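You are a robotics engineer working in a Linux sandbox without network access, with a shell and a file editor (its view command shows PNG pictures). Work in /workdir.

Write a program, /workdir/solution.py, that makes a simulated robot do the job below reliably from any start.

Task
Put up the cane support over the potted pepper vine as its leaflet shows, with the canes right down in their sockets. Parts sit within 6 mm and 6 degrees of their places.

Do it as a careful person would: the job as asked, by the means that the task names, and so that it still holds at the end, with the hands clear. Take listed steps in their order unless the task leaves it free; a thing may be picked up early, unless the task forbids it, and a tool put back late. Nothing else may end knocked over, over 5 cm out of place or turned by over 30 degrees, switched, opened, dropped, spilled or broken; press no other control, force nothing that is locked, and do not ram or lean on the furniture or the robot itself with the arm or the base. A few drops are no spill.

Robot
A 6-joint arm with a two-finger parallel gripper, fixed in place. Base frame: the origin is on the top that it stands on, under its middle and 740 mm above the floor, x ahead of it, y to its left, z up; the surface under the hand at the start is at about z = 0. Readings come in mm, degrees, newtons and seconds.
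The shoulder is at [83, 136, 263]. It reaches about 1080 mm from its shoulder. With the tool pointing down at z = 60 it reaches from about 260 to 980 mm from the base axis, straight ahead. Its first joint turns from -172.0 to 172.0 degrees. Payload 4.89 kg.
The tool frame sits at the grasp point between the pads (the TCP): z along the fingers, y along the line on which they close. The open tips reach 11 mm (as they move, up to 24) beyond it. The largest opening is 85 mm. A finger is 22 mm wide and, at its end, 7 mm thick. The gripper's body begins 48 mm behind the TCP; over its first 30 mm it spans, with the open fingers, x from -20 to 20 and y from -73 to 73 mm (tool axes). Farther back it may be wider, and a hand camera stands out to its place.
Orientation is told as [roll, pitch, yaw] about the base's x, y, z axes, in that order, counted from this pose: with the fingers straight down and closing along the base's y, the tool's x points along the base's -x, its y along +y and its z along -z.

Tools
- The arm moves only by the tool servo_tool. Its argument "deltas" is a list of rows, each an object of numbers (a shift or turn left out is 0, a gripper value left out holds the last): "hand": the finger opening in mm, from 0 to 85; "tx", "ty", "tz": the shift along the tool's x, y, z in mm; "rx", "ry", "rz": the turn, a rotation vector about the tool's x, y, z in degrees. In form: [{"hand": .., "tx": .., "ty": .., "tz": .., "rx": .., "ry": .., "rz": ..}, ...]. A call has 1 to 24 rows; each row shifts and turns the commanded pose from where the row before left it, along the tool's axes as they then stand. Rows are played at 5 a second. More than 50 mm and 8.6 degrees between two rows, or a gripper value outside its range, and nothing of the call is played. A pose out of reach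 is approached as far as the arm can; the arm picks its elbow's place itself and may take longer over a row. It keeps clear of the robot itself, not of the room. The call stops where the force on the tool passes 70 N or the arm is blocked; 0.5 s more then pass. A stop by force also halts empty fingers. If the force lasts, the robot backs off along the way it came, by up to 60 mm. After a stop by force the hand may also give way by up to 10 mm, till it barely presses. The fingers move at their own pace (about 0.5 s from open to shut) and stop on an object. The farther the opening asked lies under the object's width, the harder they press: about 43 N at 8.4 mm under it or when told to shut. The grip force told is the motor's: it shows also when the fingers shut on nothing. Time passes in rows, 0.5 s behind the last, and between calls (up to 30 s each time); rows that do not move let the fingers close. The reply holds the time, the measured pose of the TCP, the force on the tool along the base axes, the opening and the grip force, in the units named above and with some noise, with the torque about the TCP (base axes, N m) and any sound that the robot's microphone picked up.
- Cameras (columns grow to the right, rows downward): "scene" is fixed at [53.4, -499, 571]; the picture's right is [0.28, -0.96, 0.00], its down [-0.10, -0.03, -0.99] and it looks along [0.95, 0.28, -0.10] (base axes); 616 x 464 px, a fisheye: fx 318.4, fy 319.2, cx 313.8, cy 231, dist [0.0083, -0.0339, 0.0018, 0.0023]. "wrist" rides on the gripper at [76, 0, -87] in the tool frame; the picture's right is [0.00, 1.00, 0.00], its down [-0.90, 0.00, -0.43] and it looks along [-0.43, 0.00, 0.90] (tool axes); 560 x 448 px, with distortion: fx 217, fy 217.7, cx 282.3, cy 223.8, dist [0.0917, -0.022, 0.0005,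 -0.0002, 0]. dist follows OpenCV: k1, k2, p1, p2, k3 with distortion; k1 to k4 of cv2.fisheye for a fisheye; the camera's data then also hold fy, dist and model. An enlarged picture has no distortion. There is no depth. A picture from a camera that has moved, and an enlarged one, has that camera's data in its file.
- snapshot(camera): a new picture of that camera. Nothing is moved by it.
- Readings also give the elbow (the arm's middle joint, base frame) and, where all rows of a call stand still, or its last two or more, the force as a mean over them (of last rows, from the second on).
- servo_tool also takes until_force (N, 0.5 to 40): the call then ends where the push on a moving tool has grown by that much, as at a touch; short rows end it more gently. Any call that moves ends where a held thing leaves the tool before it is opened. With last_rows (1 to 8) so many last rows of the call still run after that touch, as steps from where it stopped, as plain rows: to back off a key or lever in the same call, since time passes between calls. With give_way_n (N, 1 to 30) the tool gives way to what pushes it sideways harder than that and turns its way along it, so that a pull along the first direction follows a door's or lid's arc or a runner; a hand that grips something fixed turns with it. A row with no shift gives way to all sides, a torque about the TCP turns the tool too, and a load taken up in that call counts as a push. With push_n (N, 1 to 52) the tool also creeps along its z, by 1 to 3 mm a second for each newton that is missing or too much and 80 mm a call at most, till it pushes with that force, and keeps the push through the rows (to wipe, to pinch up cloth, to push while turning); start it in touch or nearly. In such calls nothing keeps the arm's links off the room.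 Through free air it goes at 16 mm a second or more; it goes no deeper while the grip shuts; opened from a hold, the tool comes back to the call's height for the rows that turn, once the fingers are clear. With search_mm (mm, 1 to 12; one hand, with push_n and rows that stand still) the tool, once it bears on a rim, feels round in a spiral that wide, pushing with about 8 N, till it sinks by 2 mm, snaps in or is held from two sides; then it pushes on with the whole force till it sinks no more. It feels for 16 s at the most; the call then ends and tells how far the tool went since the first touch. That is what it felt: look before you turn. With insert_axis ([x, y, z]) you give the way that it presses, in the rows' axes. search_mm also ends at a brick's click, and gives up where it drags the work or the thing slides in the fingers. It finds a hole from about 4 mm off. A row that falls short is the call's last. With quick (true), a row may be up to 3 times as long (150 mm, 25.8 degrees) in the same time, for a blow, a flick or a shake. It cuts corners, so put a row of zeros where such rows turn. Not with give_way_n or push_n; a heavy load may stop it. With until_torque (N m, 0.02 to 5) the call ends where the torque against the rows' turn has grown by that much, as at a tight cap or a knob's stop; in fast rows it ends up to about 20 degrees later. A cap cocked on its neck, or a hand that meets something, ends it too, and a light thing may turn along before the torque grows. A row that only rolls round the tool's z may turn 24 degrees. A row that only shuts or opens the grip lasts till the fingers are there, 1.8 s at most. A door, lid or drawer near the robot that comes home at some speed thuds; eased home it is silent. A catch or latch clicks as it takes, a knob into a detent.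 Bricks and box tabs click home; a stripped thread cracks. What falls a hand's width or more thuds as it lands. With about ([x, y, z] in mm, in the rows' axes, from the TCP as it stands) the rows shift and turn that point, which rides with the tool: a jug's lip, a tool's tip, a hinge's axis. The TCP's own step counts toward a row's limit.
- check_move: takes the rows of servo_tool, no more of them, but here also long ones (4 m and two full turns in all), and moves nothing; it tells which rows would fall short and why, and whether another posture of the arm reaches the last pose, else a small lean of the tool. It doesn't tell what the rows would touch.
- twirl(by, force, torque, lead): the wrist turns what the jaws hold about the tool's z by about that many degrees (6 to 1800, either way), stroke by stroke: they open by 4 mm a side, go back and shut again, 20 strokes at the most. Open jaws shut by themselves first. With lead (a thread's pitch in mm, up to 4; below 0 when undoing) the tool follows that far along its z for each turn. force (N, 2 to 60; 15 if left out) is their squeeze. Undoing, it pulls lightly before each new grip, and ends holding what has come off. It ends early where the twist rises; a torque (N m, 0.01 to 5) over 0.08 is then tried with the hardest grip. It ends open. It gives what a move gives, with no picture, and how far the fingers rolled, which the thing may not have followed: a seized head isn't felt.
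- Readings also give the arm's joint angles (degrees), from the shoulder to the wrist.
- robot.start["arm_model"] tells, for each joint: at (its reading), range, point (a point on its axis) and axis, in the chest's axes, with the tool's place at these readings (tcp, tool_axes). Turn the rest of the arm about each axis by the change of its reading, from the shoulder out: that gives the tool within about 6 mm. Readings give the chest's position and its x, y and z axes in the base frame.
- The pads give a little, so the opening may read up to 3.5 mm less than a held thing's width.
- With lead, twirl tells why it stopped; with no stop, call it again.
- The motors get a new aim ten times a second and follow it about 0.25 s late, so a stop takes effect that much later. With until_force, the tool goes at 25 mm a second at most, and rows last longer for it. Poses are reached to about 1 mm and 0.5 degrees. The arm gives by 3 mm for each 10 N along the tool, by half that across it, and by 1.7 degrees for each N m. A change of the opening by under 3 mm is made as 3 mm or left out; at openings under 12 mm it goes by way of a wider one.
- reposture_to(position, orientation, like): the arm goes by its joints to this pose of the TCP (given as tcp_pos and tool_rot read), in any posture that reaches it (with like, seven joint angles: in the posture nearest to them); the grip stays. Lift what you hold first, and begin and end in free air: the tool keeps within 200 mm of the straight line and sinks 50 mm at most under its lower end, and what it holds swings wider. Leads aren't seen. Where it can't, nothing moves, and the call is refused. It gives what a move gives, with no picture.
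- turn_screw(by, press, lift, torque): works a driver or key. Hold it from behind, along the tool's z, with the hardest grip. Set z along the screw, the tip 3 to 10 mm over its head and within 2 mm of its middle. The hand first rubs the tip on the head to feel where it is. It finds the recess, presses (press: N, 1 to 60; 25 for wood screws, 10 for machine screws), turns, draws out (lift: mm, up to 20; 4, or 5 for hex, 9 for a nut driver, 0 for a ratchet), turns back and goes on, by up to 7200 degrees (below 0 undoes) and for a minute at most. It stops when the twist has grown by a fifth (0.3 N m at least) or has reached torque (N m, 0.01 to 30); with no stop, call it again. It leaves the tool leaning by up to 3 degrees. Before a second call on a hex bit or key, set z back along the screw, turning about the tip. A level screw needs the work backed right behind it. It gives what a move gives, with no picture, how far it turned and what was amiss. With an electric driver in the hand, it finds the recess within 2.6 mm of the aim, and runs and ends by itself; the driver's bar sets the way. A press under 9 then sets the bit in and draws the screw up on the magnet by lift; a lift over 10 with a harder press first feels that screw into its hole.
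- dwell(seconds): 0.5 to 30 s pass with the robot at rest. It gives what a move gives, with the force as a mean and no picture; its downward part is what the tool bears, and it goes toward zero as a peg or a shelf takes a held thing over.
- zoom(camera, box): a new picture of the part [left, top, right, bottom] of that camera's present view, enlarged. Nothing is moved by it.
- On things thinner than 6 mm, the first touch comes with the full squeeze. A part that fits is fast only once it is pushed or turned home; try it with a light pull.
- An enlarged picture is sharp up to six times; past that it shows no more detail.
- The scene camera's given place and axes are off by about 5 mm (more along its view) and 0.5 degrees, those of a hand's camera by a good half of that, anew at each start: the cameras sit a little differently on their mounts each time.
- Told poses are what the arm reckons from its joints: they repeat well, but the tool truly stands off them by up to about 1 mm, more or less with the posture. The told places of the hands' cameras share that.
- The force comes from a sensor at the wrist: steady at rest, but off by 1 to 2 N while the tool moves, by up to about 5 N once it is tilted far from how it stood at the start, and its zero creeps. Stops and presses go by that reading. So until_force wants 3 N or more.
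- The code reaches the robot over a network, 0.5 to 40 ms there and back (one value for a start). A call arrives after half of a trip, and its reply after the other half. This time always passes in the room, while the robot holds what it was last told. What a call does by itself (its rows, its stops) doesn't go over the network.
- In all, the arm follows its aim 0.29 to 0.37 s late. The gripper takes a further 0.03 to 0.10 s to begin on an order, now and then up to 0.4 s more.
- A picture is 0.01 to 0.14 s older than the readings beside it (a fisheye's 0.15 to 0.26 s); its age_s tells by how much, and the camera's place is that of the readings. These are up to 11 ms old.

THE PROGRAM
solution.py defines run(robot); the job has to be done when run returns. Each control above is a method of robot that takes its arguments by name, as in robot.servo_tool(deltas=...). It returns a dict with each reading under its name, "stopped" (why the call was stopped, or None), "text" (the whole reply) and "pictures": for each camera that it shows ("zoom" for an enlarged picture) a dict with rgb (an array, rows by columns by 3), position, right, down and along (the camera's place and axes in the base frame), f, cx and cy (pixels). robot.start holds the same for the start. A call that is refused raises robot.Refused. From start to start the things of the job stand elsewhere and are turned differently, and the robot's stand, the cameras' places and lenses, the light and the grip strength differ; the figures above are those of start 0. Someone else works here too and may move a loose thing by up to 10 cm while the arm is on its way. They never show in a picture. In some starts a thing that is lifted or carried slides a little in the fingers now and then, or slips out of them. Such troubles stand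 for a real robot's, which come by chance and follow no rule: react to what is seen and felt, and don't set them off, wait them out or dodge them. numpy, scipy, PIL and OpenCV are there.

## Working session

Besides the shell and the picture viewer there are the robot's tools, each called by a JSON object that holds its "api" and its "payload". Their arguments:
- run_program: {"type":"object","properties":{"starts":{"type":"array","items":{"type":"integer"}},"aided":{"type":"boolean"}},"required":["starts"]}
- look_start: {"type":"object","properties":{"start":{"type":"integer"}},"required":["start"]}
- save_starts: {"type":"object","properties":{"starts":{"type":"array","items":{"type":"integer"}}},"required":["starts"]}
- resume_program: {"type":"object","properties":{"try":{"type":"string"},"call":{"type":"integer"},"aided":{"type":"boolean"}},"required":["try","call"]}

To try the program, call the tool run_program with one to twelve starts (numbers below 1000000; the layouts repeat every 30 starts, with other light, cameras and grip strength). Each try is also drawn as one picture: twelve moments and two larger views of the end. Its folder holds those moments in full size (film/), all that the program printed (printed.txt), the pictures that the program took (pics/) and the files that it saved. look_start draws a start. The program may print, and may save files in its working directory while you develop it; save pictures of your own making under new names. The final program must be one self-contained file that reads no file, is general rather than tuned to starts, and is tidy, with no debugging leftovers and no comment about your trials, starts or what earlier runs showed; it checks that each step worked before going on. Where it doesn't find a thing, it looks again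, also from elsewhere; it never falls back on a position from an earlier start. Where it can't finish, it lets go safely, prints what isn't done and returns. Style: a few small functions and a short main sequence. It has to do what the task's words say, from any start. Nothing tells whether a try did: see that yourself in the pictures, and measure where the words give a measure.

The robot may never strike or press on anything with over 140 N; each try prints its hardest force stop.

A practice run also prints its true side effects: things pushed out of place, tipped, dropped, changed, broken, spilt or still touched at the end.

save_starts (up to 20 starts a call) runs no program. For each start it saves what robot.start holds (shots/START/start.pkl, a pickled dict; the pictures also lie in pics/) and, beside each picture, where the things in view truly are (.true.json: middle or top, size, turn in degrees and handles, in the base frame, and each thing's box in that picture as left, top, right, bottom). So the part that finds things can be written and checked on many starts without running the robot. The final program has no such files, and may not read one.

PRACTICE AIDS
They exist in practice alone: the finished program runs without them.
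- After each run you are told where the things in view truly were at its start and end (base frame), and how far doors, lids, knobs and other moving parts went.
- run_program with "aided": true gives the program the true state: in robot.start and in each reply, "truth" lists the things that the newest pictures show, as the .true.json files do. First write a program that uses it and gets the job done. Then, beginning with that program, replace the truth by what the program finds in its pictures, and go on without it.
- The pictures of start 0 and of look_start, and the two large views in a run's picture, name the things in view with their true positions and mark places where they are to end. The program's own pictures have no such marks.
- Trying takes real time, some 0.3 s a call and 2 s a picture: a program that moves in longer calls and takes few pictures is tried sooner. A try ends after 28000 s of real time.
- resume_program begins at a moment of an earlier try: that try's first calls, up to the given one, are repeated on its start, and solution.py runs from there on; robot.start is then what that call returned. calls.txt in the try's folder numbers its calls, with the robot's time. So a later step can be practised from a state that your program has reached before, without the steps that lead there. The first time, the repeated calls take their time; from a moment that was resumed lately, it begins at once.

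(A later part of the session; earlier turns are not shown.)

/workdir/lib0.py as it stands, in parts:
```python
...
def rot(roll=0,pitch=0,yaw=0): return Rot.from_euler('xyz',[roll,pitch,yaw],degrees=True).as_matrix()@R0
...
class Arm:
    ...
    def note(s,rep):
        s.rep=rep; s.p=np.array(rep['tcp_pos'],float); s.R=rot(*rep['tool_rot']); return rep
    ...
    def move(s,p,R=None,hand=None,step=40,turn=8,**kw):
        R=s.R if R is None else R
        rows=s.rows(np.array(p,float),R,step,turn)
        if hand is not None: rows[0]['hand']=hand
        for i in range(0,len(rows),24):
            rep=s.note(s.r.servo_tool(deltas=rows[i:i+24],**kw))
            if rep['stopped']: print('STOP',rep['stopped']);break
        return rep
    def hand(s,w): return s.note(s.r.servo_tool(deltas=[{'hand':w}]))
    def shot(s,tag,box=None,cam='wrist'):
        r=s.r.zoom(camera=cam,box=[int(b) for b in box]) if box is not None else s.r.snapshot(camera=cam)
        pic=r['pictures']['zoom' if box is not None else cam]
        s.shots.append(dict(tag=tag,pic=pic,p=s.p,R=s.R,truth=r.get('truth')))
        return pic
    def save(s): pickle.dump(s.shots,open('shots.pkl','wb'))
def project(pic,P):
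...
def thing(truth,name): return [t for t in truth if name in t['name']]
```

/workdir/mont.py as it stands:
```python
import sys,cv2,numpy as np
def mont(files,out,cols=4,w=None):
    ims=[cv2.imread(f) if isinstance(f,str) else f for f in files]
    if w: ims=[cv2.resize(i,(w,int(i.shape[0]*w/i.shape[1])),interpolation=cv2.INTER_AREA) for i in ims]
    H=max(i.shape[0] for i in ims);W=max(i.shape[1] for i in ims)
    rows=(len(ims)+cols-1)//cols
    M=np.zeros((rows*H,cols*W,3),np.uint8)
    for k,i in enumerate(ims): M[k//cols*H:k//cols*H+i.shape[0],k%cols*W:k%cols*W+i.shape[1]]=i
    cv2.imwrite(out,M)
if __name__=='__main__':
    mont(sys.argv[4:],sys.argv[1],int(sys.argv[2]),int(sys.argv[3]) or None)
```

{"api": "run_program", "payload": {"starts": [27], "aided": true}}

```text
start 27: the program ran to its end; ended at 51 s after 50 calls; force stops 0; side effects: none; picture: runs/005_start27/film.png
truly, at the start (base frame, mm): pepper vine pot middle [475.0, -241.0, 84.0], turned 176.0 degrees; bamboo cane middle [755.0, -171.0, 120.0], turned -174.0 degrees; bamboo cane middle [762.0, -235.0, 120.0], turned -174.0 degrees; bamboo cane middle [768.0, -300.0, 120.0], turned -174.0 degrees; large rattan hoop middle [276.0, -270.0, 16.0], turned -173.0 degrees; small rattan hoop middle [639.0, -304.0, 16.0], turned -167.0 degrees; clay cane cap middle [630.0, -83.0, 17.0], turned -21.0 degrees; large hoop rest middle [276.0, -270.0, 6.0], turned -173.0 degrees; small hoop rest middle [639.0, -304.0, 6.0], turned -167.0 degrees; pepper vine support leaflet middle [200.0, -487.0, 133.0], turned 180.0 degrees; cane holder middle [762.0, -235.0, 23.0], turned -174.0 degrees
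truly, at the end (base frame, mm): pepper vine pot middle [475.0, -241.0, 84.0], turned 176.0 degrees; bamboo cane middle [755.0, -171.0, 120.0], turned -174.0 degrees; bamboo cane middle [762.0, -235.0, 120.0], turned -174.0 degrees; bamboo cane middle [768.0, -300.0, 120.0], turned -174.0 degrees; large rattan hoop middle [276.0, -270.0, 16.0], turned -173.0 degrees; small rattan hoop middle [639.0, -304.0, 16.0], turned -167.0 degrees; clay cane cap middle [630.0, -83.0, 17.0], turned -21.0 degrees; small hoop rest middle [639.0, -304.0, 6.0], turned -167.0 degrees; cane holder middle [762.0, -235.0, 23.0], turned -174.0 degrees
ilt': 0, 'foot_top_z': [12.0, 19.0]}, {'name': 'clay cane cap', 'centre': [630.0, -83.0, 17.0], 'size': [59.0, 58.0, 33.0], 'yaw': -21.0, 'tilt': 0, 'foot_top_z': [0.0, 33.0]}, {'name': 'large hoop rest', 'centre': [276.0, -270.0, 6.0], 'size': [53.0, 116.0, 12.0], 'yaw': -173.0, 'tilt': 0, 'foot_top_z': [0.0, 12.0]}, {'name': 'small hoop rest', 'centre': [639.0, -304.0, 6.0], 'size': [41.0, 90.0, 12.0], 'yaw': -167.0, 'tilt': 0, 'foot_top_z': [0.0, 12.0]}, {'name': 'pepper vine support leaflet', 'centre': [200.0, -487.0, 133.0], 'size': [420.0, 193.0, 265.0], 'yaw': 180.0, 'tilt': 0, 'foot_top_z': [0.0, 265.0]}, {'name': 'cane holder', 'centre': [762.0, -235.0, 23.0], 'size': [60.0, 190.0, 45.0], 'yaw': -174.0, 'tilt': 0, 'foot_top_z': [0.0, 45.0]}]
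pot0 [ 451.9 -241.   200.6] [452.0, -240.6, 201.1] [-0.1, 0.0, 0.0] [-48.5, 4.5, 0.0, 124.0, 128.5, 90.0, -48.5] [-0.1, -0.1, 0.1]
pot60 [ 463.4 -261.   200.6] [463.6, -261.9, 199.9] [0.2, -0.3, 60.1] [-49.2, 7.4, 0.0, 120.7, 127.9, 89.8, -109.3] [0.2, 0.0, 0.3]
pot100 [ 479.  -263.8  200.6] [479.1, -263.7, 200.3] [-0.4, 0.2, 100.0] [-48.0, 8.9, 0.0, 119.0, 128.3, 89.8, -148.0] [-0.3, 0.3, 0.2]
pot0 [ 451.9 -241.   200.6] [452.0, -241.4, 200.6] [0.1, 0.2, -0.1] [-48.5, 4.6, 0.0, 123.8, 128.1, 90.1, -48.4] [0.0, -0.1, 0.1]
pot-60 [ 463.4 -221.   200.6] [462.9, -220.5, 200.6] [0.0, 0.2, -60.0] [-45.6, 4.5, 0.0, 124.0, 128.3, 90.0, 14.3] [0.1, 0.0, 0.2]
pot-120 [ 486.6 -221.   200.6] [487.1, -221.0, 200.2] [0.3, -0.5, -120.0] [-43.3, 7.2, 0.0, 121.1, 128.7, 90.4, 76.7] [-0.2, -0.2, -0.2]
pot-180 [ 498.1 -241.   200.6] [497.8, -240.8, 200.3] [-0.2, -0.2, -180.0] [-44.4, 9.7, 0.0, 117.8, 127.3, 90.0, 135.6] [0.2, 0.1, -0.1]
pottop [ 506.  -241.   218.8] [505.5, -241.3, 218.3] [-0.2, 25.5, -0.3] [-36.6, 20.4, 0.0, 98.4, 97.9, 104.9, -33.6] [1.0, -0.3, 0.3]
potside [ 394.7 -241.   172.8] [394.8, -241.2, 173.3] [0.3, -30.1, 0.1] [-73.1, -4.2, 0.0, 148.9, 154.0, 61.2, -70.9] [-1.7, 0.4, -0.3]
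cap [606.9 -83.  137.6] [606.7, -82.7, 137.1] [0.2, 0.0, -0.3] [-22.7, 22.1, 0.0, 113.0, 135.0, 89.8, -22.4] [0.7, 0.3, 0.2]
small rattan [ 615.9 -304.   136.6] [615.4, -303.9, 137.1] [-0.3, 0.0, -0.3] [-40.8, 30.6, 0.0, 99.1, 129.9, 90.2, -40.5] [0.3, 0.2, 0.2]
large rattan [ 252.9 -270.   136.6] [252.0, -270.1, 137.5] [0.1, 0.1, -0.3] [-78.4, -5.5, 0.0, 146.9, 141.2, 90.1, -78.1] [-0.1, 0.1, 0.1]
canes [ 627.7 -235.   295.4] [627.2, -235.5, 295.1] [0.3, -20.6, -0.3] [-40.6, 10.7, 0.0, 107.6, 134.1, 76.6, -38.5] [-1.0, 0.2, 0.0]
```

```bash
cd /workdir; ls runs/005_start27 runs/005_start27/pics; cd runs/005_start27/pics; python3 /workdir/mont.py /workdir/pics/m1.png 3 0 $(ls *zoom*.png | head -9);  python3 /workdir/mont.py /workdir/pics/m2.png 2 0 $(ls *zoom*.png | tail -4)
```

```text
runs/005_start27:
calls.txt
film
film.png
pics
printed.txt
shots.pkl
solution.py

runs/005_start27/pics:
000_scene.json
000_scene.png
000_wrist.json
000_wrist.png
003_wrist.json
003_wrist.png
004_zoom.json
004_zoom.png
007_wrist.json
007_wrist.png
008_zoom.json
008_zoom.png
010_wrist.json
010_wrist.png
011_zoom.json
011_zoom.png
014_wrist.json
014_wrist.png
015_zoom.json
015_zoom.png
017_wrist.json
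017_wrist.png
018_zoom.json
018_zoom.png
020_wrist.json
020_wrist.png
021_zoom.json
021_zoom.png
024_wrist.json
024_wrist.png
025_zoom.json
025_zoom.png
030_wrist.json
030_wrist.png
031_zoom.json
031_zoom.png
033_wrist.json
033_wrist.png
034_zoom.json
034_zoom.png
039_wrist.json
039_wrist.png
040_zoom.json
040_zoom.png
045_wrist.json
045_wrist.png
046_zoom.json
046_zoom.png
051_wrist.json
051_wrist.png
052_zoom.json
052_zoom.png
057_wrist.json
057_wrist.png
058_zoom.json
058_zoom.png
```

View /workdir/pics/m1.png

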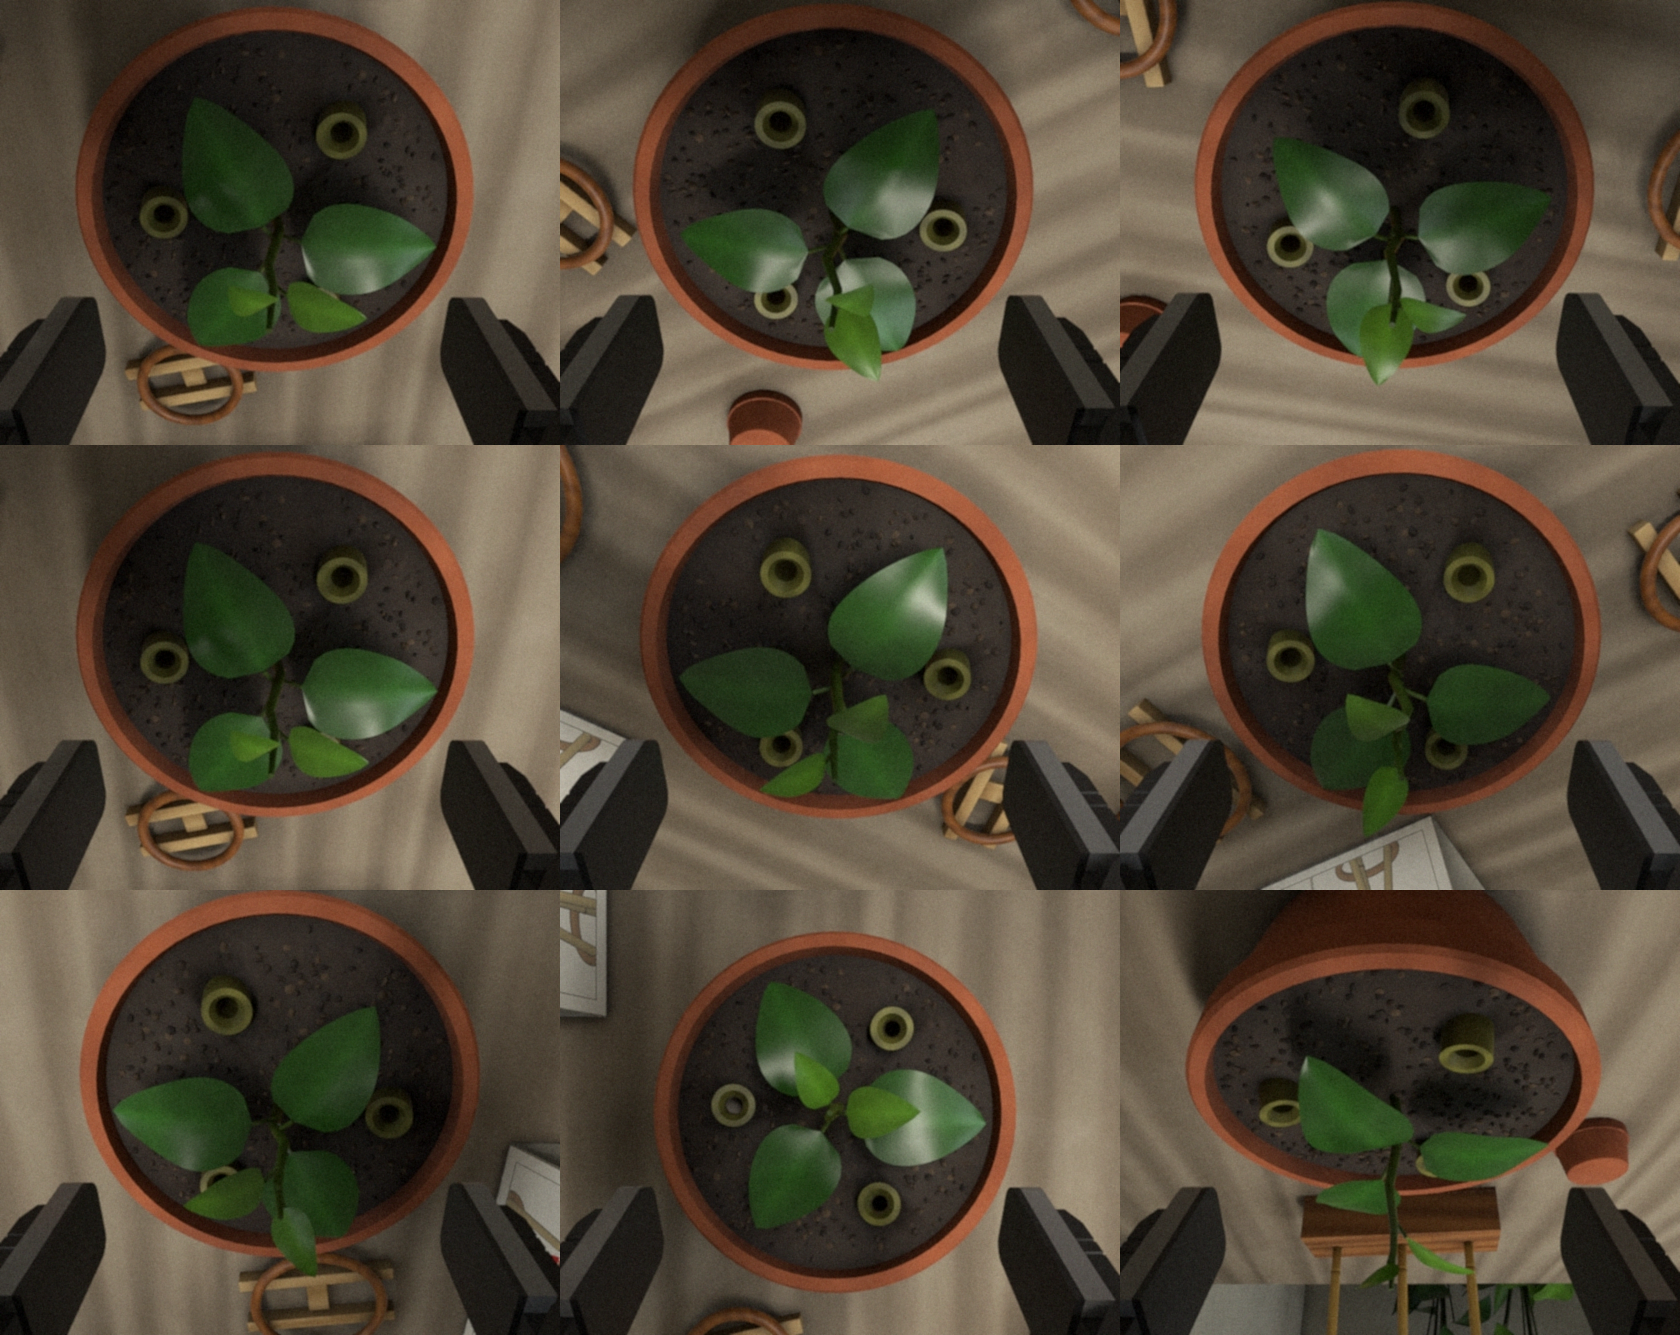

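View /workdir/pics/m2.png

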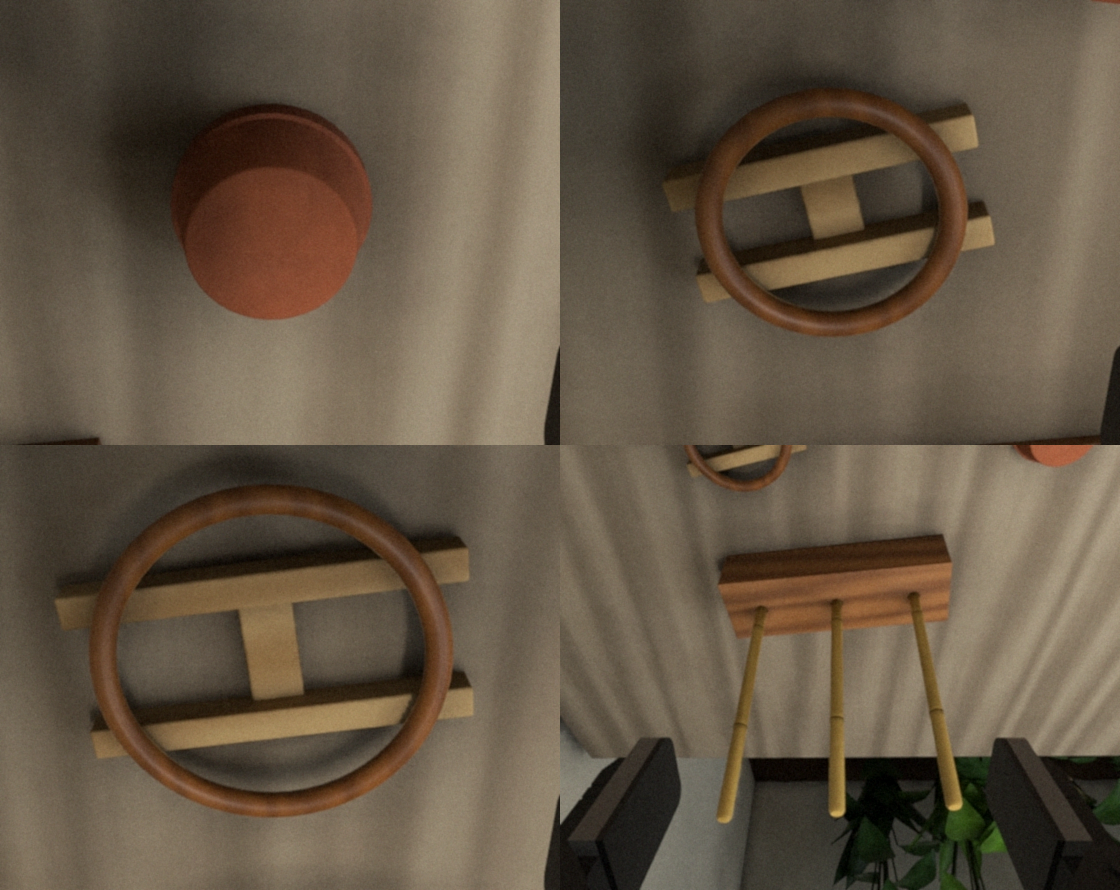

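```bash
cd /workdir; cat > meas1.py <<'E'
from lib0 import *
from scipy.optimize import least_squares
from scipy.ndimage import map_coordinates, gaussian_filter
S=pickle.load(open('runs/005_start27/shots.pkl','rb'))
S=[s for s in S if s['tag'].startswith('pot') and not s['tag'].endswith('full')]
print({k:v for k,v in S[0]['pic'].items() if k!='rgb'})
def ray(pic,u,v):
    d=pic['along']+pic['right']*(u-pic['cx'])/pic['f']+pic['down']*(v-pic['cy'])/pic['f']; return d/np.linalg.norm(d)
def tri(obs):
    A=np.zeros((3,3));b=np.zeros(3)
    for i,u,v in obs:
        d=ray(S[i]['pic'],u,v);M=np.eye(3)-np.outer(d,d);A+=M;b+=M@S[i]['pic']['position']
    P=np.linalg.solve(A,b);return P,[np.round(project(S[i]['pic'],P)-(u,v),1) for i,u,v in obs]
print(tri([(0,342,135),(7,892-560,1028-890),(8,1466-1120,1058-890)]))
print(tri([(0,163,217),(7,733-560,1105-890),(8,1282-1120,1113-890)]))
print(tri([(0,342,135),(1,943-560,230),(2,1468-1120,287),(3,342,579-445),(4,785-560,573-445),(5,1290-1120,659-445)]))
E
python3 meas1.py
```

```text
{'position': array([ 376.8, -240.5,  286.5]), 'right': array([-0.001 ,  1.    , -0.0035]), 'down': array([0.9021, 0.0024, 0.4316]), 'along': array([ 0.4316, -0.0027, -0.9021]), 'f': 493.4, 'cx': 280.5, 'cy': 224.5, 'age_s': 0.115}
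(array([ 432.13984392, -215.42449806,   82.79342679]), [array([-0.3, -0.7]), array([-0.3,  0.4]), array([0.8, 0.4])])
(array([ 470.23175832, -294.47428492,   82.62473432]), [array([ 0.2, -0.9]), array([-0.1,  0.5]), array([-0.1,  0.5])])
(array([ 433.93905127, -213.66988293,   77.77120884]), [array([2.2, 0.3]), array([ 3.9, -1.2]), array([ 4.5, -1.9]), array([3.4, 0.8]), array([4.8, 0.9]), array([5.3, 1.9])])
```

```bash
cd /workdir; cat > fitlib.py <<'E'
from lib0 import *
from scipy.optimize import least_squares
from scipy.ndimage import map_coordinates, gaussian_filter, gaussian_filter1d
def mounted(pic,m):
    A=np.stack([pic['right'],pic['down'],pic['along']],1)
    u,_,vt=np.linalg.svd(A);A=u@vt
    B=A@Rot.from_rotvec(m[3:],degrees=True).as_matrix()
    return dict(pic,position=pic['position']+A@m[:3],right=B[:,0],down=B[:,1],along=B[:,2])
def circle(c,r,n=(0,0,1),N=48):
    n=np.array(n,float);e=np.cross([0,1,0],n);e/=np.linalg.norm(e);g=np.cross(n,e)
    t=np.arange(N)*2*np.pi/N
    return np.array(c)+r*(np.cos(t)[:,None]*e+np.sin(t)[:,None]*g)
def find(F,uv,w,sign):
    t=np.roll(uv,-1,0)-np.roll(uv,1,0);n=np.stack([t[:,1],-t[:,0]],1);n/=np.linalg.norm(n,axis=1)[:,None]
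    if ((uv-uv.mean(0))*n).sum()<0:n=-n
    s=np.arange(-w-1,w+1.01,.25)
    P=uv[:,None]+s[None,:,None]*n[:,None]
    v=map_coordinates(F,[P[...,1],P[...,0]],order=1,cval=np.nan)
    g=sign*gaussian_filter1d(v,3,axis=1,order=1,mode='nearest')*4
    g=np.nan_to_num(g[:,4:-4]);k=g.argmax(1);st=g.max(1)
    ok=(k>0)&(k<g.shape[1]-1)
    return uv+s[4:-4][k][:,None]*n,n,st*ok
E
cat > meas2.py <<'E'
from fitlib import *
import sys
from mont import mont
S=pickle.load(open(sys.argv[1],'rb'))
S=[s for s in S if s['tag'].startswith('pot') and not s['tag'].endswith('full')]
T=thing(S[0]['truth'],'pot')[0]
names='mx my mz rx ry rz px py yaw Ro zr Ri rs zs tilt so si'.split()
x=np.array([0,0,0,0,0,0,T['centre'][0],T['centre'][1],T['yaw'],92,78,83,52,82,12,10,7.],float)
def curves(x):
    mx,my,mz,rx,ry,rz,px,py,yaw,Ro,zr,Ri,rs,zs,tilt,so,si=x
    C=[(circle([px,py,zr],Ro,N=90),'red',-1,'out'),(circle([px,py,zr],Ri,N=90),'R',1,'in')]
    for k in range(3):
        a=np.radians(yaw+90+120*k);e=np.array([np.cos(a),np.sin(a),0]);t=np.radians(tilt)
        n=-e*np.sin(t)+np.array([0,0,np.cos(t)]);c=np.array([px,py,zs])+rs*e
        C+=[(circle(c,so,n,36),'ol',-1,'s'),(circle(c,si,n,36),'ol',1,'s')]
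    return C
for s in S:
    I=gaussian_filter(s['pic']['rgb'].astype(float),(1,1,0))
    s['F']={'red':(I[...,0]-I[...,1])/(I.sum(2)+30)*300,'R':I[...,0],'ol':np.minimum(I[...,0],I[...,1])}
    s['leaf']=gaussian_filter((I[...,1]>1.15*I[...,0]+3)*1.,2)
for w in (8,6,4,3,2,2):
    obs=[]
    for i,s in enumerate(S):
        pic=mounted(s['pic'],x[:6])
        for j,(P,f,sg,kind) in enumerate(curves(x)):
            q,n,st=find(s['F'][f],project(pic,P),w if kind!='s' else min(w,4),sg)
            ok=(st>1.5)&(map_coordinates(s['leaf'],[q[:,1],q[:,0]],order=1)<.05)
            if kind=='out':
                e=P-P.mean(0); ok&=((pic['position']-P)*e).sum(1)<0
            obs.append((i,j,q,n,ok))
    def res(x):
        C=curves(x);pics=[mounted(s['pic'],x[:6]) for s in S]
        return np.concatenate([((project(pics[i],C[j][0])-q)*n).sum(1)[ok] for i,j,q,n,ok in obs]+[x[:3]/30,x[3:6]/3])
    r=least_squares(res,x,loss='cauchy',f_scale=max(.5,w/4));x=r.x
    print(w,np.median(abs(r.fun)).round(2),dict(zip(names,x.round(2).tolist())))
ims=[]
for s in S:
    im=cv2.resize(s['pic']['rgb'][...,::-1].copy(),None,fx=2,fy=2,interpolation=cv2.INTER_CUBIC)
    for P,*_ in curves(x):
        for u,v in project(mounted(s['pic'],x[:6]),P): cv2.circle(im,(int(round(2*u+.5)),int(round(2*v+.5))),1,(255,255,0),-1)
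    ims.append(im)
mont([ims[i] for i in (0,4,7,8)],'pics/m1.png',2,900)
E
python3 meas2.py runs/005_start27/shots.pkl
```

```text
8 0.75 {'mx': 0.57, 'my': -0.92, 'mz': 7.05, 'rx': -0.74, 'ry': 0.27, 'rz': 0.12, 'px': 476.38, 'py': -242.0, 'yaw': 175.7, 'Ro': 88.11, 'zr': 80.23, 'Ri': 80.76, 'rs': 49.14, 'zs': 83.58, 'tilt': 11.48, 'so': 9.97, 'si': 6.52}
6 0.44 {'mx': 2.33, 'my': -0.65, 'mz': 3.86, 'rx': -0.74, 'ry': -0.09, 'rz': 0.31, 'px': 476.58, 'py': -242.18, 'yaw': 175.42, 'Ro': 89.24, 'zr': 80.56, 'Ri': 82.04, 'rs': 49.52, 'zs': 83.74, 'tilt': 11.38, 'so': 10.41, 'si': 7.11}
4 0.41 {'mx': 2.52, 'my': -0.34, 'mz': 3.78, 'rx': -0.69, 'ry': -0.14, 'rz': 0.32, 'px': 476.57, 'py': -242.21, 'yaw': 175.38, 'Ro': 89.19, 'zr': 80.72, 'Ri': 82.02, 'rs': 49.48, 'zs': 83.93, 'tilt': 11.55, 'so': 10.41, 'si': 7.18}
3 0.41 {'mx': 2.57, 'my': -0.31, 'mz': 3.99, 'rx': -0.69, 'ry': -0.15, 'rz': 0.31, 'px': 476.57, 'py': -242.21, 'yaw': 175.38, 'Ro': 89.06, 'zr': 80.85, 'Ri': 81.91, 'rs': 49.41, 'zs': 84.01, 'tilt': 11.73, 'so': 10.4, 'si': 7.19}
2 0.35 {'mx': 2.63, 'my': -0.38, 'mz': 4.38, 'rx': -0.72, 'ry': -0.16, 'rz': 0.29, 'px': 476.59, 'py': -242.21, 'yaw': 175.39, 'Ro': 88.82, 'zr': 81.07, 'Ri': 81.68, 'rs': 49.29, 'zs': 84.16, 'tilt': 11.74, 'so': 10.38, 'si': 7.18}
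2 0.27 {'mx': 2.61, 'my': -0.33, 'mz': 4.18, 'rx': -0.71, 'ry': -0.16, 'rz': 0.29, 'px': 476.59, 'py': -242.21, 'yaw': 175.4, 'Ro': 88.9, 'zr': 81.08, 'Ri': 81.75, 'rs': 49.33, 'zs': 84.18, 'tilt': 11.83, 'so': 10.38, 'si': 7.19}
```

View /workdir/pics/m1.png

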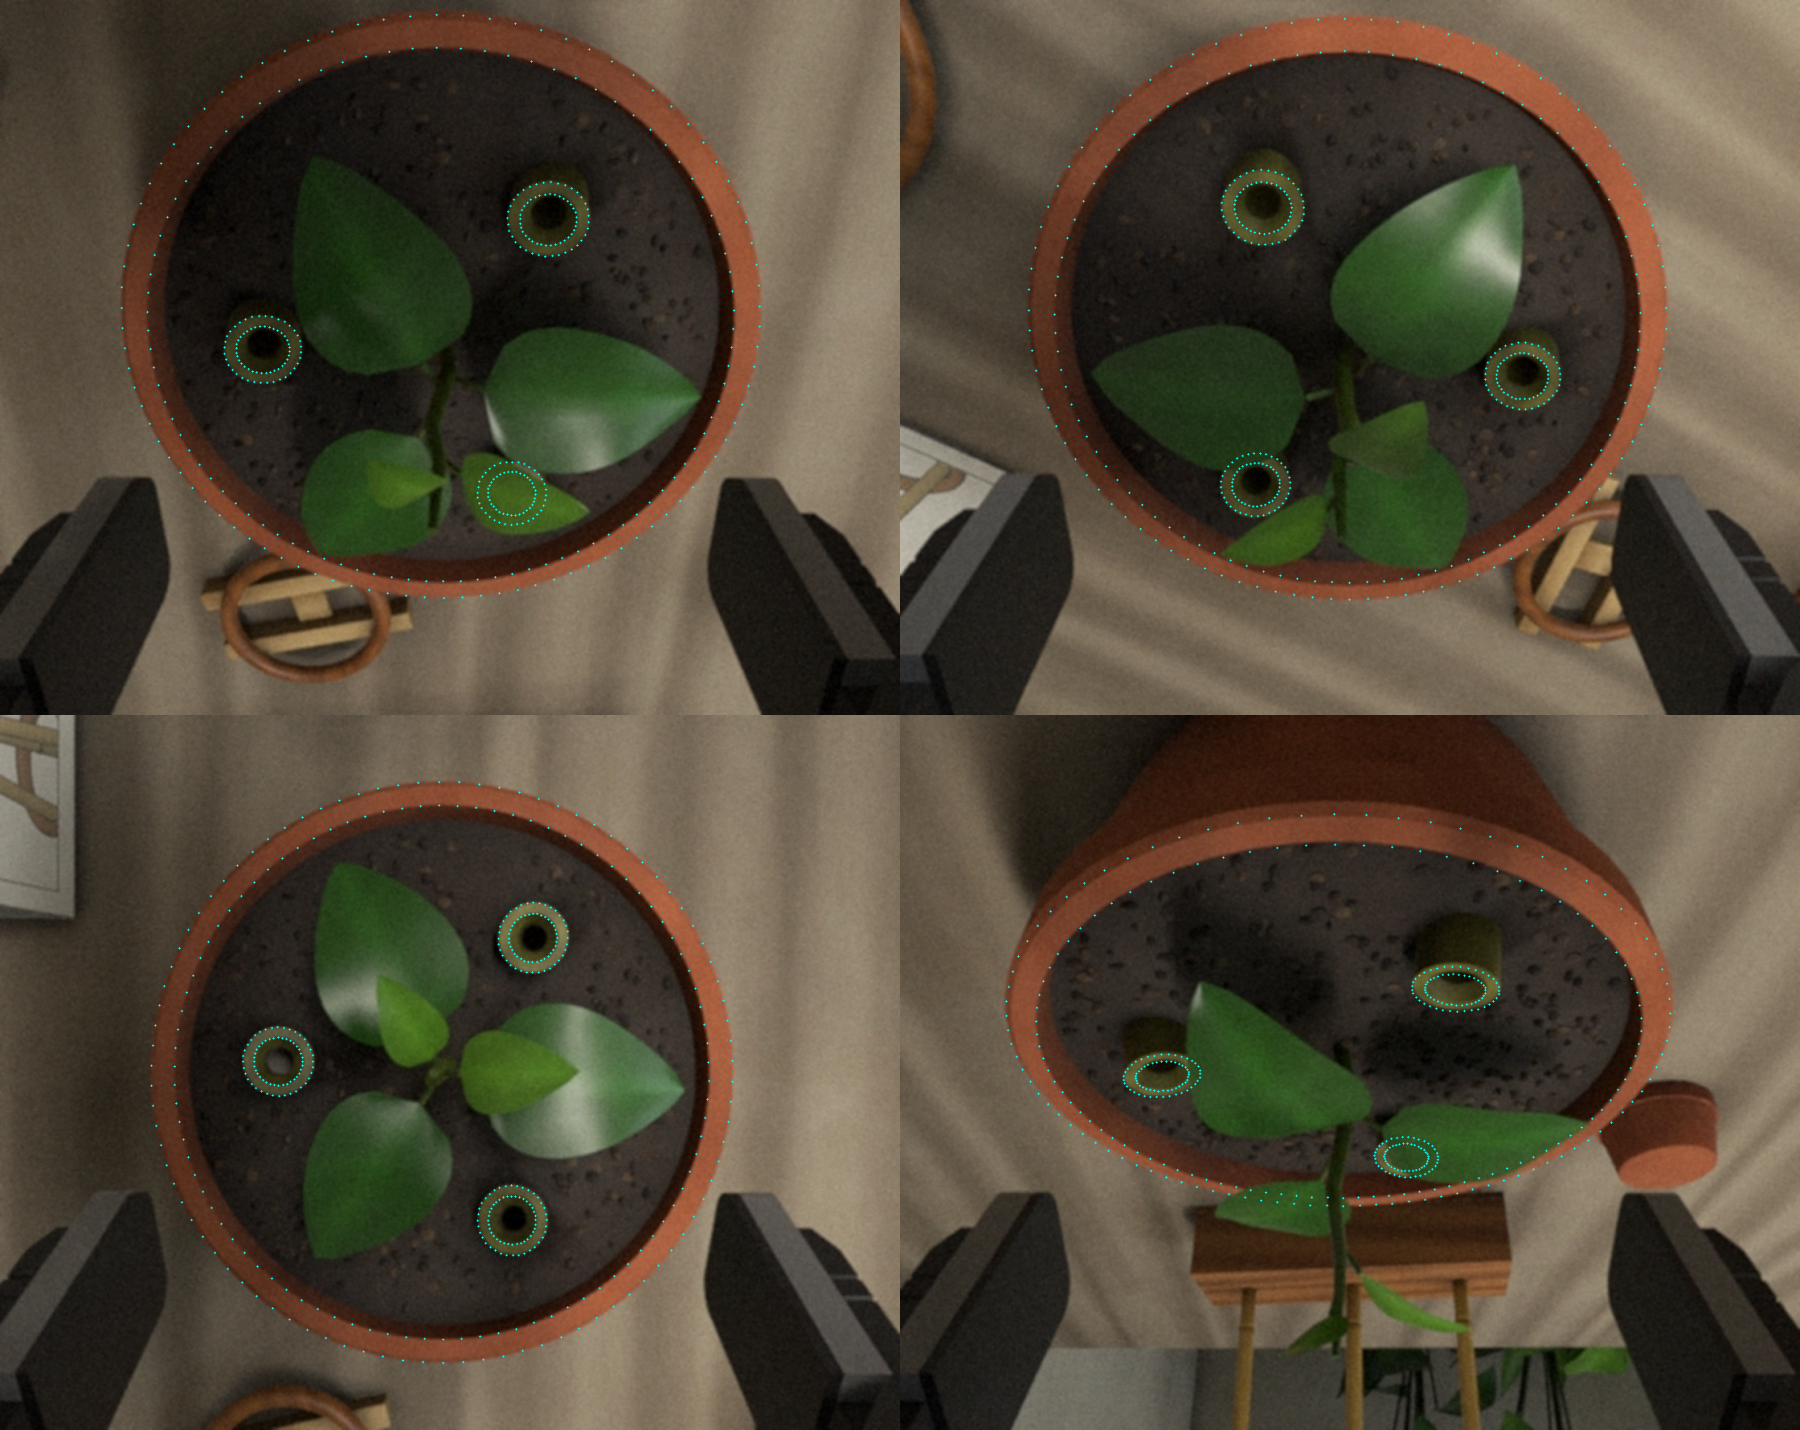

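```bash
cd /workdir; python3 - <<'E'
from lib0 import *
for s in range(0,12):
    d=pickle.load(open(f'shots/{s}/start.pkl','rb'));w=d['pictures']['wrist'];R=rot(*d['tool_rot'])
    print(s,(R.T@(w['position']-d['tcp_pos'])).round(1),(R.T@w['along']).round(3),(R.T@w['right']).round(3),w['f'],w['cx'],w['cy'],w['dist'],w['rgb'].shape,w['age_s'],d['pictures']['scene'].get('model'),d['pictures']['scene']['f'])
E
cat lib0.py > solution.py; cat >> solution.py <<'E'
def run(robot):
    a=Arm(robot)
    T=robot.start['truth']
    pot=np.array([476.6,-242.2,83.5]);pyaw=175.4
    def st(tag): print(tag,a.rep['tcp_pos'],a.rep['tool_rot'],'F',a.rep['ft_force'],a.rep['wrist_torque'],a.rep['width'],a.rep['grip_force'],a.rep['stopped'])
    def settle(): a.note(robot.dwell(seconds=0.5))
    for k,c in enumerate(thing(T,'bamboo')):
        c=np.array(c['centre'])
        az=(pyaw+90+120*k+180)%360-180   # socket direction
        yaw=(az+180+220)%360-220
        Rg=rot(0,0,0)
        a.move([a.p[0],a.p[1],360],a.R)
        a.move([c[0],c[1],360],rot(0,0,a.rep['tool_rot'][2]/2))
        a.move([c[0],c[1],280],Rg,hand=40);settle();st('above')
        a.shot(f'above{k}');a.shot(f'abovez{k}',[220,170,340,330])
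        a.move([c[0],c[1],220],Rg);a.move([c[0],c[1],220],Rg);st('at')
        a.hand(0);st('shut');a.shot(f'grip{k}')
        a.move([c[0],c[1],280],Rg,step=10);st('lift')
        a.move([c[0],c[1],400],Rg);settle();st('lift');a.shot(f'held{k}',[220,200,340,400])
        t=np.radians(12);e=np.array([np.cos(np.radians(az)),np.sin(np.radians(az)),0])
        n=-e*np.sin(t)+np.array([0,0,np.cos(t)]);m=pot+49.6*e
        Ri=Rot.from_rotvec(np.cross([0,0,1],-e)*t).as_matrix()@rot(0,0,yaw)
        q=m+n*(215+20)
        a.move([(q[0]+c[0])/2,(q[1]+c[1])/2,420],rot(0,0,yaw/2))
        a.move(m+n*(215+110),Ri)
        a.move(m+n*(215+10),Ri);settle();a.move(m+n*(215+10),Ri);settle();st('hover')
        a.shot(f'hover{k}',[200,160,360,360])
        for j in range(16):
            a.note(robot.servo_tool(deltas=[{'tz':2.5},{'tz':2.5}],until_force=12));print('  depth',round(float(215-(a.p-m)@n),1),(a.R.T@a.rep['ft_force']).round(1),(a.R.T@a.rep['wrist_torque']).round(2),a.rep['stopped'])
            if a.rep['stopped']: print(a.rep['text']);break
        a.shot(f'in{k}')
        a.hand(16);st('open')
        a.move(a.p+n*70);st('out');a.shot(f'out{k}')
        print([x for x in a.shots[-1]['truth'] if 'bamboo' in x['name'] or 'pot' in x['name']])
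    a.move([a.p[0],a.p[1],380],a.R)
    a.move([pot[0]-60,pot[1],330],rot(),hand=85);settle();a.shot('end');a.shot('endz',[180,100,380,340])
    a.save()
E
```

```text
0 [ 76.6  -1.  -85.9] [-0.431  0.001  0.902] [-0.001  1.    -0.001] 217.0 282.3 223.8 [ 0.0917 -0.022   0.0005 -0.0002  0.    ] (448, 560, 3) 0.023 fisheye 318.4
1 [ 75.5   0.9 -85.6] [-0.431 -0.     0.902] [0. 1. 0.] 217.0 282.3 223.8 [ 0.0917 -0.022   0.0005 -0.0002  0.    ] (448, 560, 3) 0.051 fisheye 318.4
2 [ 76.9   0.8 -85.8] [-0.431 -0.002  0.902] [-0.002  1.     0.001] 217.0 282.3 223.8 [ 0.0917 -0.022   0.0005 -0.0002  0.    ] (448, 560, 3) 0.029 fisheye 318.4
3 [ 77.   -0.5 -85.6] [-0.43   0.002  0.902] [-0.001  1.    -0.003] 217.0 282.3 223.8 [ 0.0917 -0.022   0.0005 -0.0002  0.    ] (448, 560, 3) 0.016 fisheye 318.4
4 [ 77.4  -0.3 -85.8] [-0.43   0.     0.903] [-0.001  1.    -0.001] 217.0 282.3 223.8 [ 0.0917 -0.022   0.0005 -0.0002  0.    ] (448, 560, 3) 0.114 fisheye 318.4
5 [ 77.4   0.  -86. ] [-0.431 -0.001  0.902] [0.    1.    0.001] 217.0 282.3 223.8 [ 0.0917 -0.022   0.0005 -0.0002  0.    ] (448, 560, 3) 0.092 fisheye 318.4
6 [ 77.5  -0.7 -85.6] [-0.428  0.002  0.904] [-0.     1.    -0.002] 217.0 282.3 223.8 [ 0.0917 -0.022   0.0005 -0.0002  0.    ] (448, 560, 3) 0.034 fisheye 318.4
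7 [ 75.5   0.9 -85.8] [-0.43  -0.002  0.903] [-0.001  1.     0.001] 217.0 282.3 223.8 [ 0.0917 -0.022   0.0005 -0.0002  0.    ] (448, 560, 3) 0.049 fisheye 318.4
8 [ 77.7  -0.  -85.3] [-0.431  0.002  0.902] [ 0.     1.    -0.002] 217.0 282.3 223.8 [ 0.0917 -0.022   0.0005 -0.0002  0.    ] (448, 560, 3) 0.04 fisheye 318.4
9 [ 76.6   1.3 -85.7] [-0.43   0.001  0.903] [ 0.001  1.    -0.   ] 217.0 282.3 223.8 [ 0.0917 -0.022   0.0005 -0.0002  0.    ] (448, 560, 3) 0.101 fisheye 318.4
10 [ 75.5   0.7 -85.5] [-0.431  0.     0.903] [-0.  1. -0.] 217.0 282.3 223.8 [ 0.0917 -0.022   0.0005 -0.0002  0.    ] (448, 560, 3) 0.102 fisheye 318.4
11 [ 76.   -0.6 -85.7] [-0.43   0.001  0.903] [ 0.001  1.    -0.001] 217.0 282.3 223.8 [ 0.0917 -0.022   0.0005 -0.0002  0.    ] (448, 560, 3) 0.04 fisheye 318.4
```

{"api": "run_program", "payload": {"starts": [27], "aided": true}}

```text
start 27: the program ran to its end; ended at 114 s after 111 calls; force stops 0; side effects: none; picture: runs/006_start27/film.png
truly, at the start (base frame, mm): pepper vine pot middle [475.0, -241.0, 84.0], turned 176.0 degrees; bamboo cane middle [755.0, -171.0, 120.0], turned -174.0 degrees; bamboo cane middle [762.0, -235.0, 120.0], turned -174.0 degrees; bamboo cane middle [768.0, -300.0, 120.0], turned -174.0 degrees; large rattan hoop middle [276.0, -270.0, 16.0], turned -173.0 degrees; small rattan hoop middle [639.0, -304.0, 16.0], turned -167.0 degrees; clay cane cap middle [630.0, -83.0, 17.0], turned -21.0 degrees; large hoop rest middle [276.0, -270.0, 6.0], turned -173.0 degrees; small hoop rest middle [639.0, -304.0, 6.0], turned -167.0 degrees; pepper vine support leaflet middle [200.0, -487.0, 133.0], turned 180.0 degrees; cane holder middle [762.0, -235.0, 23.0], turned -174.0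 degrees
truly, at the end (base frame, mm): pepper vine pot middle [475.0, -241.0, 84.0], turned 176.0 degrees; bamboo cane middle [472.0, -278.0, 142.0], turned -88.0 degrees; bamboo cane middle [509.0, -225.0, 142.0], turned 32.0 degrees; bamboo cane middle [474.0, -234.0, 151.0], turned 78.0 degrees; large rattan hoop middle [276.0, -270.0, 16.0], turned -173.0 degrees; small rattan hoop middle [639.0, -304.0, 16.0], turned -167.0 degrees; clay cane cap middle [630.0, -83.0, 17.0], turned -21.0 degrees; large hoop rest middle [276.0, -270.0, 6.0], turned -173.0 degrees; small hoop rest middle [639.0, -304.0, 6.0], turned -167.0 degrees; pepper vine support leaflet middle [200.0, -487.0, 133.0], turned 180.0 degrees
, 256.0]}, {'name': 'bamboo cane', 'centre': [509.0, -225.0, 142.0], 'size': [9.0, 9.0, 230.0], 'yaw': 33.0, 'tilt': 12, 'foot_top_z': [29.0, 256.0]}, {'name': 'bamboo cane', 'centre': [768.0, -300.0, 120.0], 'size': [9.0, 9.0, 230.0], 'yaw': -174.0, 'tilt': 0, 'foot_top_z': [5.0, 235.0]}]
above [768.3, -300.6, 279.8] [-0.2, -0.2, -0.1] F [0.0, -0.3, 0.3] [0.03, 0.0, 0.0] 40.3 0.0 None
at [768.0, -300.1, 219.9] [0.1, 0.2, 0.4] F [0.0, -0.4, 0.0] [0.07, 0.0, 0.01] 40.3 0.0 None
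shut [768.1, -300.1, 220.0] [0.1, 0.2, 0.4] F [0.1, -0.2, 0.8] [0.03, 0.03, 0.0] 8.9 41.0 None
lift [768.5, -300.4, 280.0] [0.1, 0.2, -0.1] F [-0.1, -0.1, -0.4] [0.02, -0.01, 0.0] 8.9 40.8 None
lift [766.8, -300.2, 399.7] [-0.2, -0.2, -0.1] F [0.1, 0.0, -0.4] [-0.01, 0.01, 0.0] 8.9 40.7 None
hover [474.4, -240.8, 303.2] [0.2, 11.9, -34.5] F [0.6, -0.6, 0.2] [0.09, 0.08, 0.0] 8.9 40.9 None
  depth -4.5 [-1.1 -0.1 -0.5] [ 0.    0.15 -0.03] None
  depth -0.8 [-0.5 -0.1 -2.2] [-0.01  0.09 -0.02] None
  depth -0.8 [-0.7  0.  -1.5] [ 0.02  0.02 -0.02] stopped in row 2: the force on the tool changed by as much as was asked; the commanded pose now lies on the row's line, as far along as the tool got
t: 107.3
tcp_pos: [473.2, -239.6, 294.5]
tool_rot: [0.2, 11.9, -34.5]
ft_force: [0.8, -0.5, 1.3]
wrist_torque: [0.0, 0.03, 0.02]
width: 8.9
grip_force: 40.3
joint angles: [-45.3, 5.9, 0.0, 104.1, 98.3, 92.0, -10.6]
elbow: [95.9, -26.0, 686.1]
joints allow a turn about the tool's z of: [180.0, -160.0]
chest position: [-0.0, -0.1, 262.9]
chest axes: [[1.0, 0.0, 0.0], [0.0, 1.0, 0.0], [0.0, 0.0, 1.0]]
stopped in row 2: the force on the tool changed by as much as was asked; the commanded pose now lies on the row's line, as far along as the tool got
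open [473.2, -239.6, 294.5] [0.2, 11.9, -34.5] F [0.7, -0.3, 0.5] [0.04, 0.09, 0.03] 16.3 0.0 None
out [484.9, -248.0, 362.9] [0.2, 11.8, -34.5] F [1.1, -0.2, 0.0] [0.02, 0.15, 0.01] 16.3 0.0 None
[{'name': 'pepper vine pot', 'centre': [475.0, -241.0, 84.0], 'size': [184.0, 181.0, 167.0], 'yaw': 176.0, 'tilt': 0, 'foot_top_z': [0.0, 167.0]}, {'name': 'bamboo cane', 'centre': [472.0, -278.0, 142.0], 'size': [9.0, 9.0, 230.0], 'yaw': -88.0, 'tilt': 13, 'foot_top_z': [29.0, 256.0]}, {'name': 'bamboo cane', 'centre': [509.0, -225.0, 142.0], 'size': [9.0, 9.0, 230.0], 'yaw': 32.0, 'tilt': 12, 'foot_top_z': [29.0, 256.0]}, {'name': 'bamboo cane', 'centre': [474.0, -234.0, 151.0], 'size': [9.0, 9.0, 230.0], 'yaw': 78.0, 'tilt': 97, 'foot_top_z': [131.0, 172.0]}]
```

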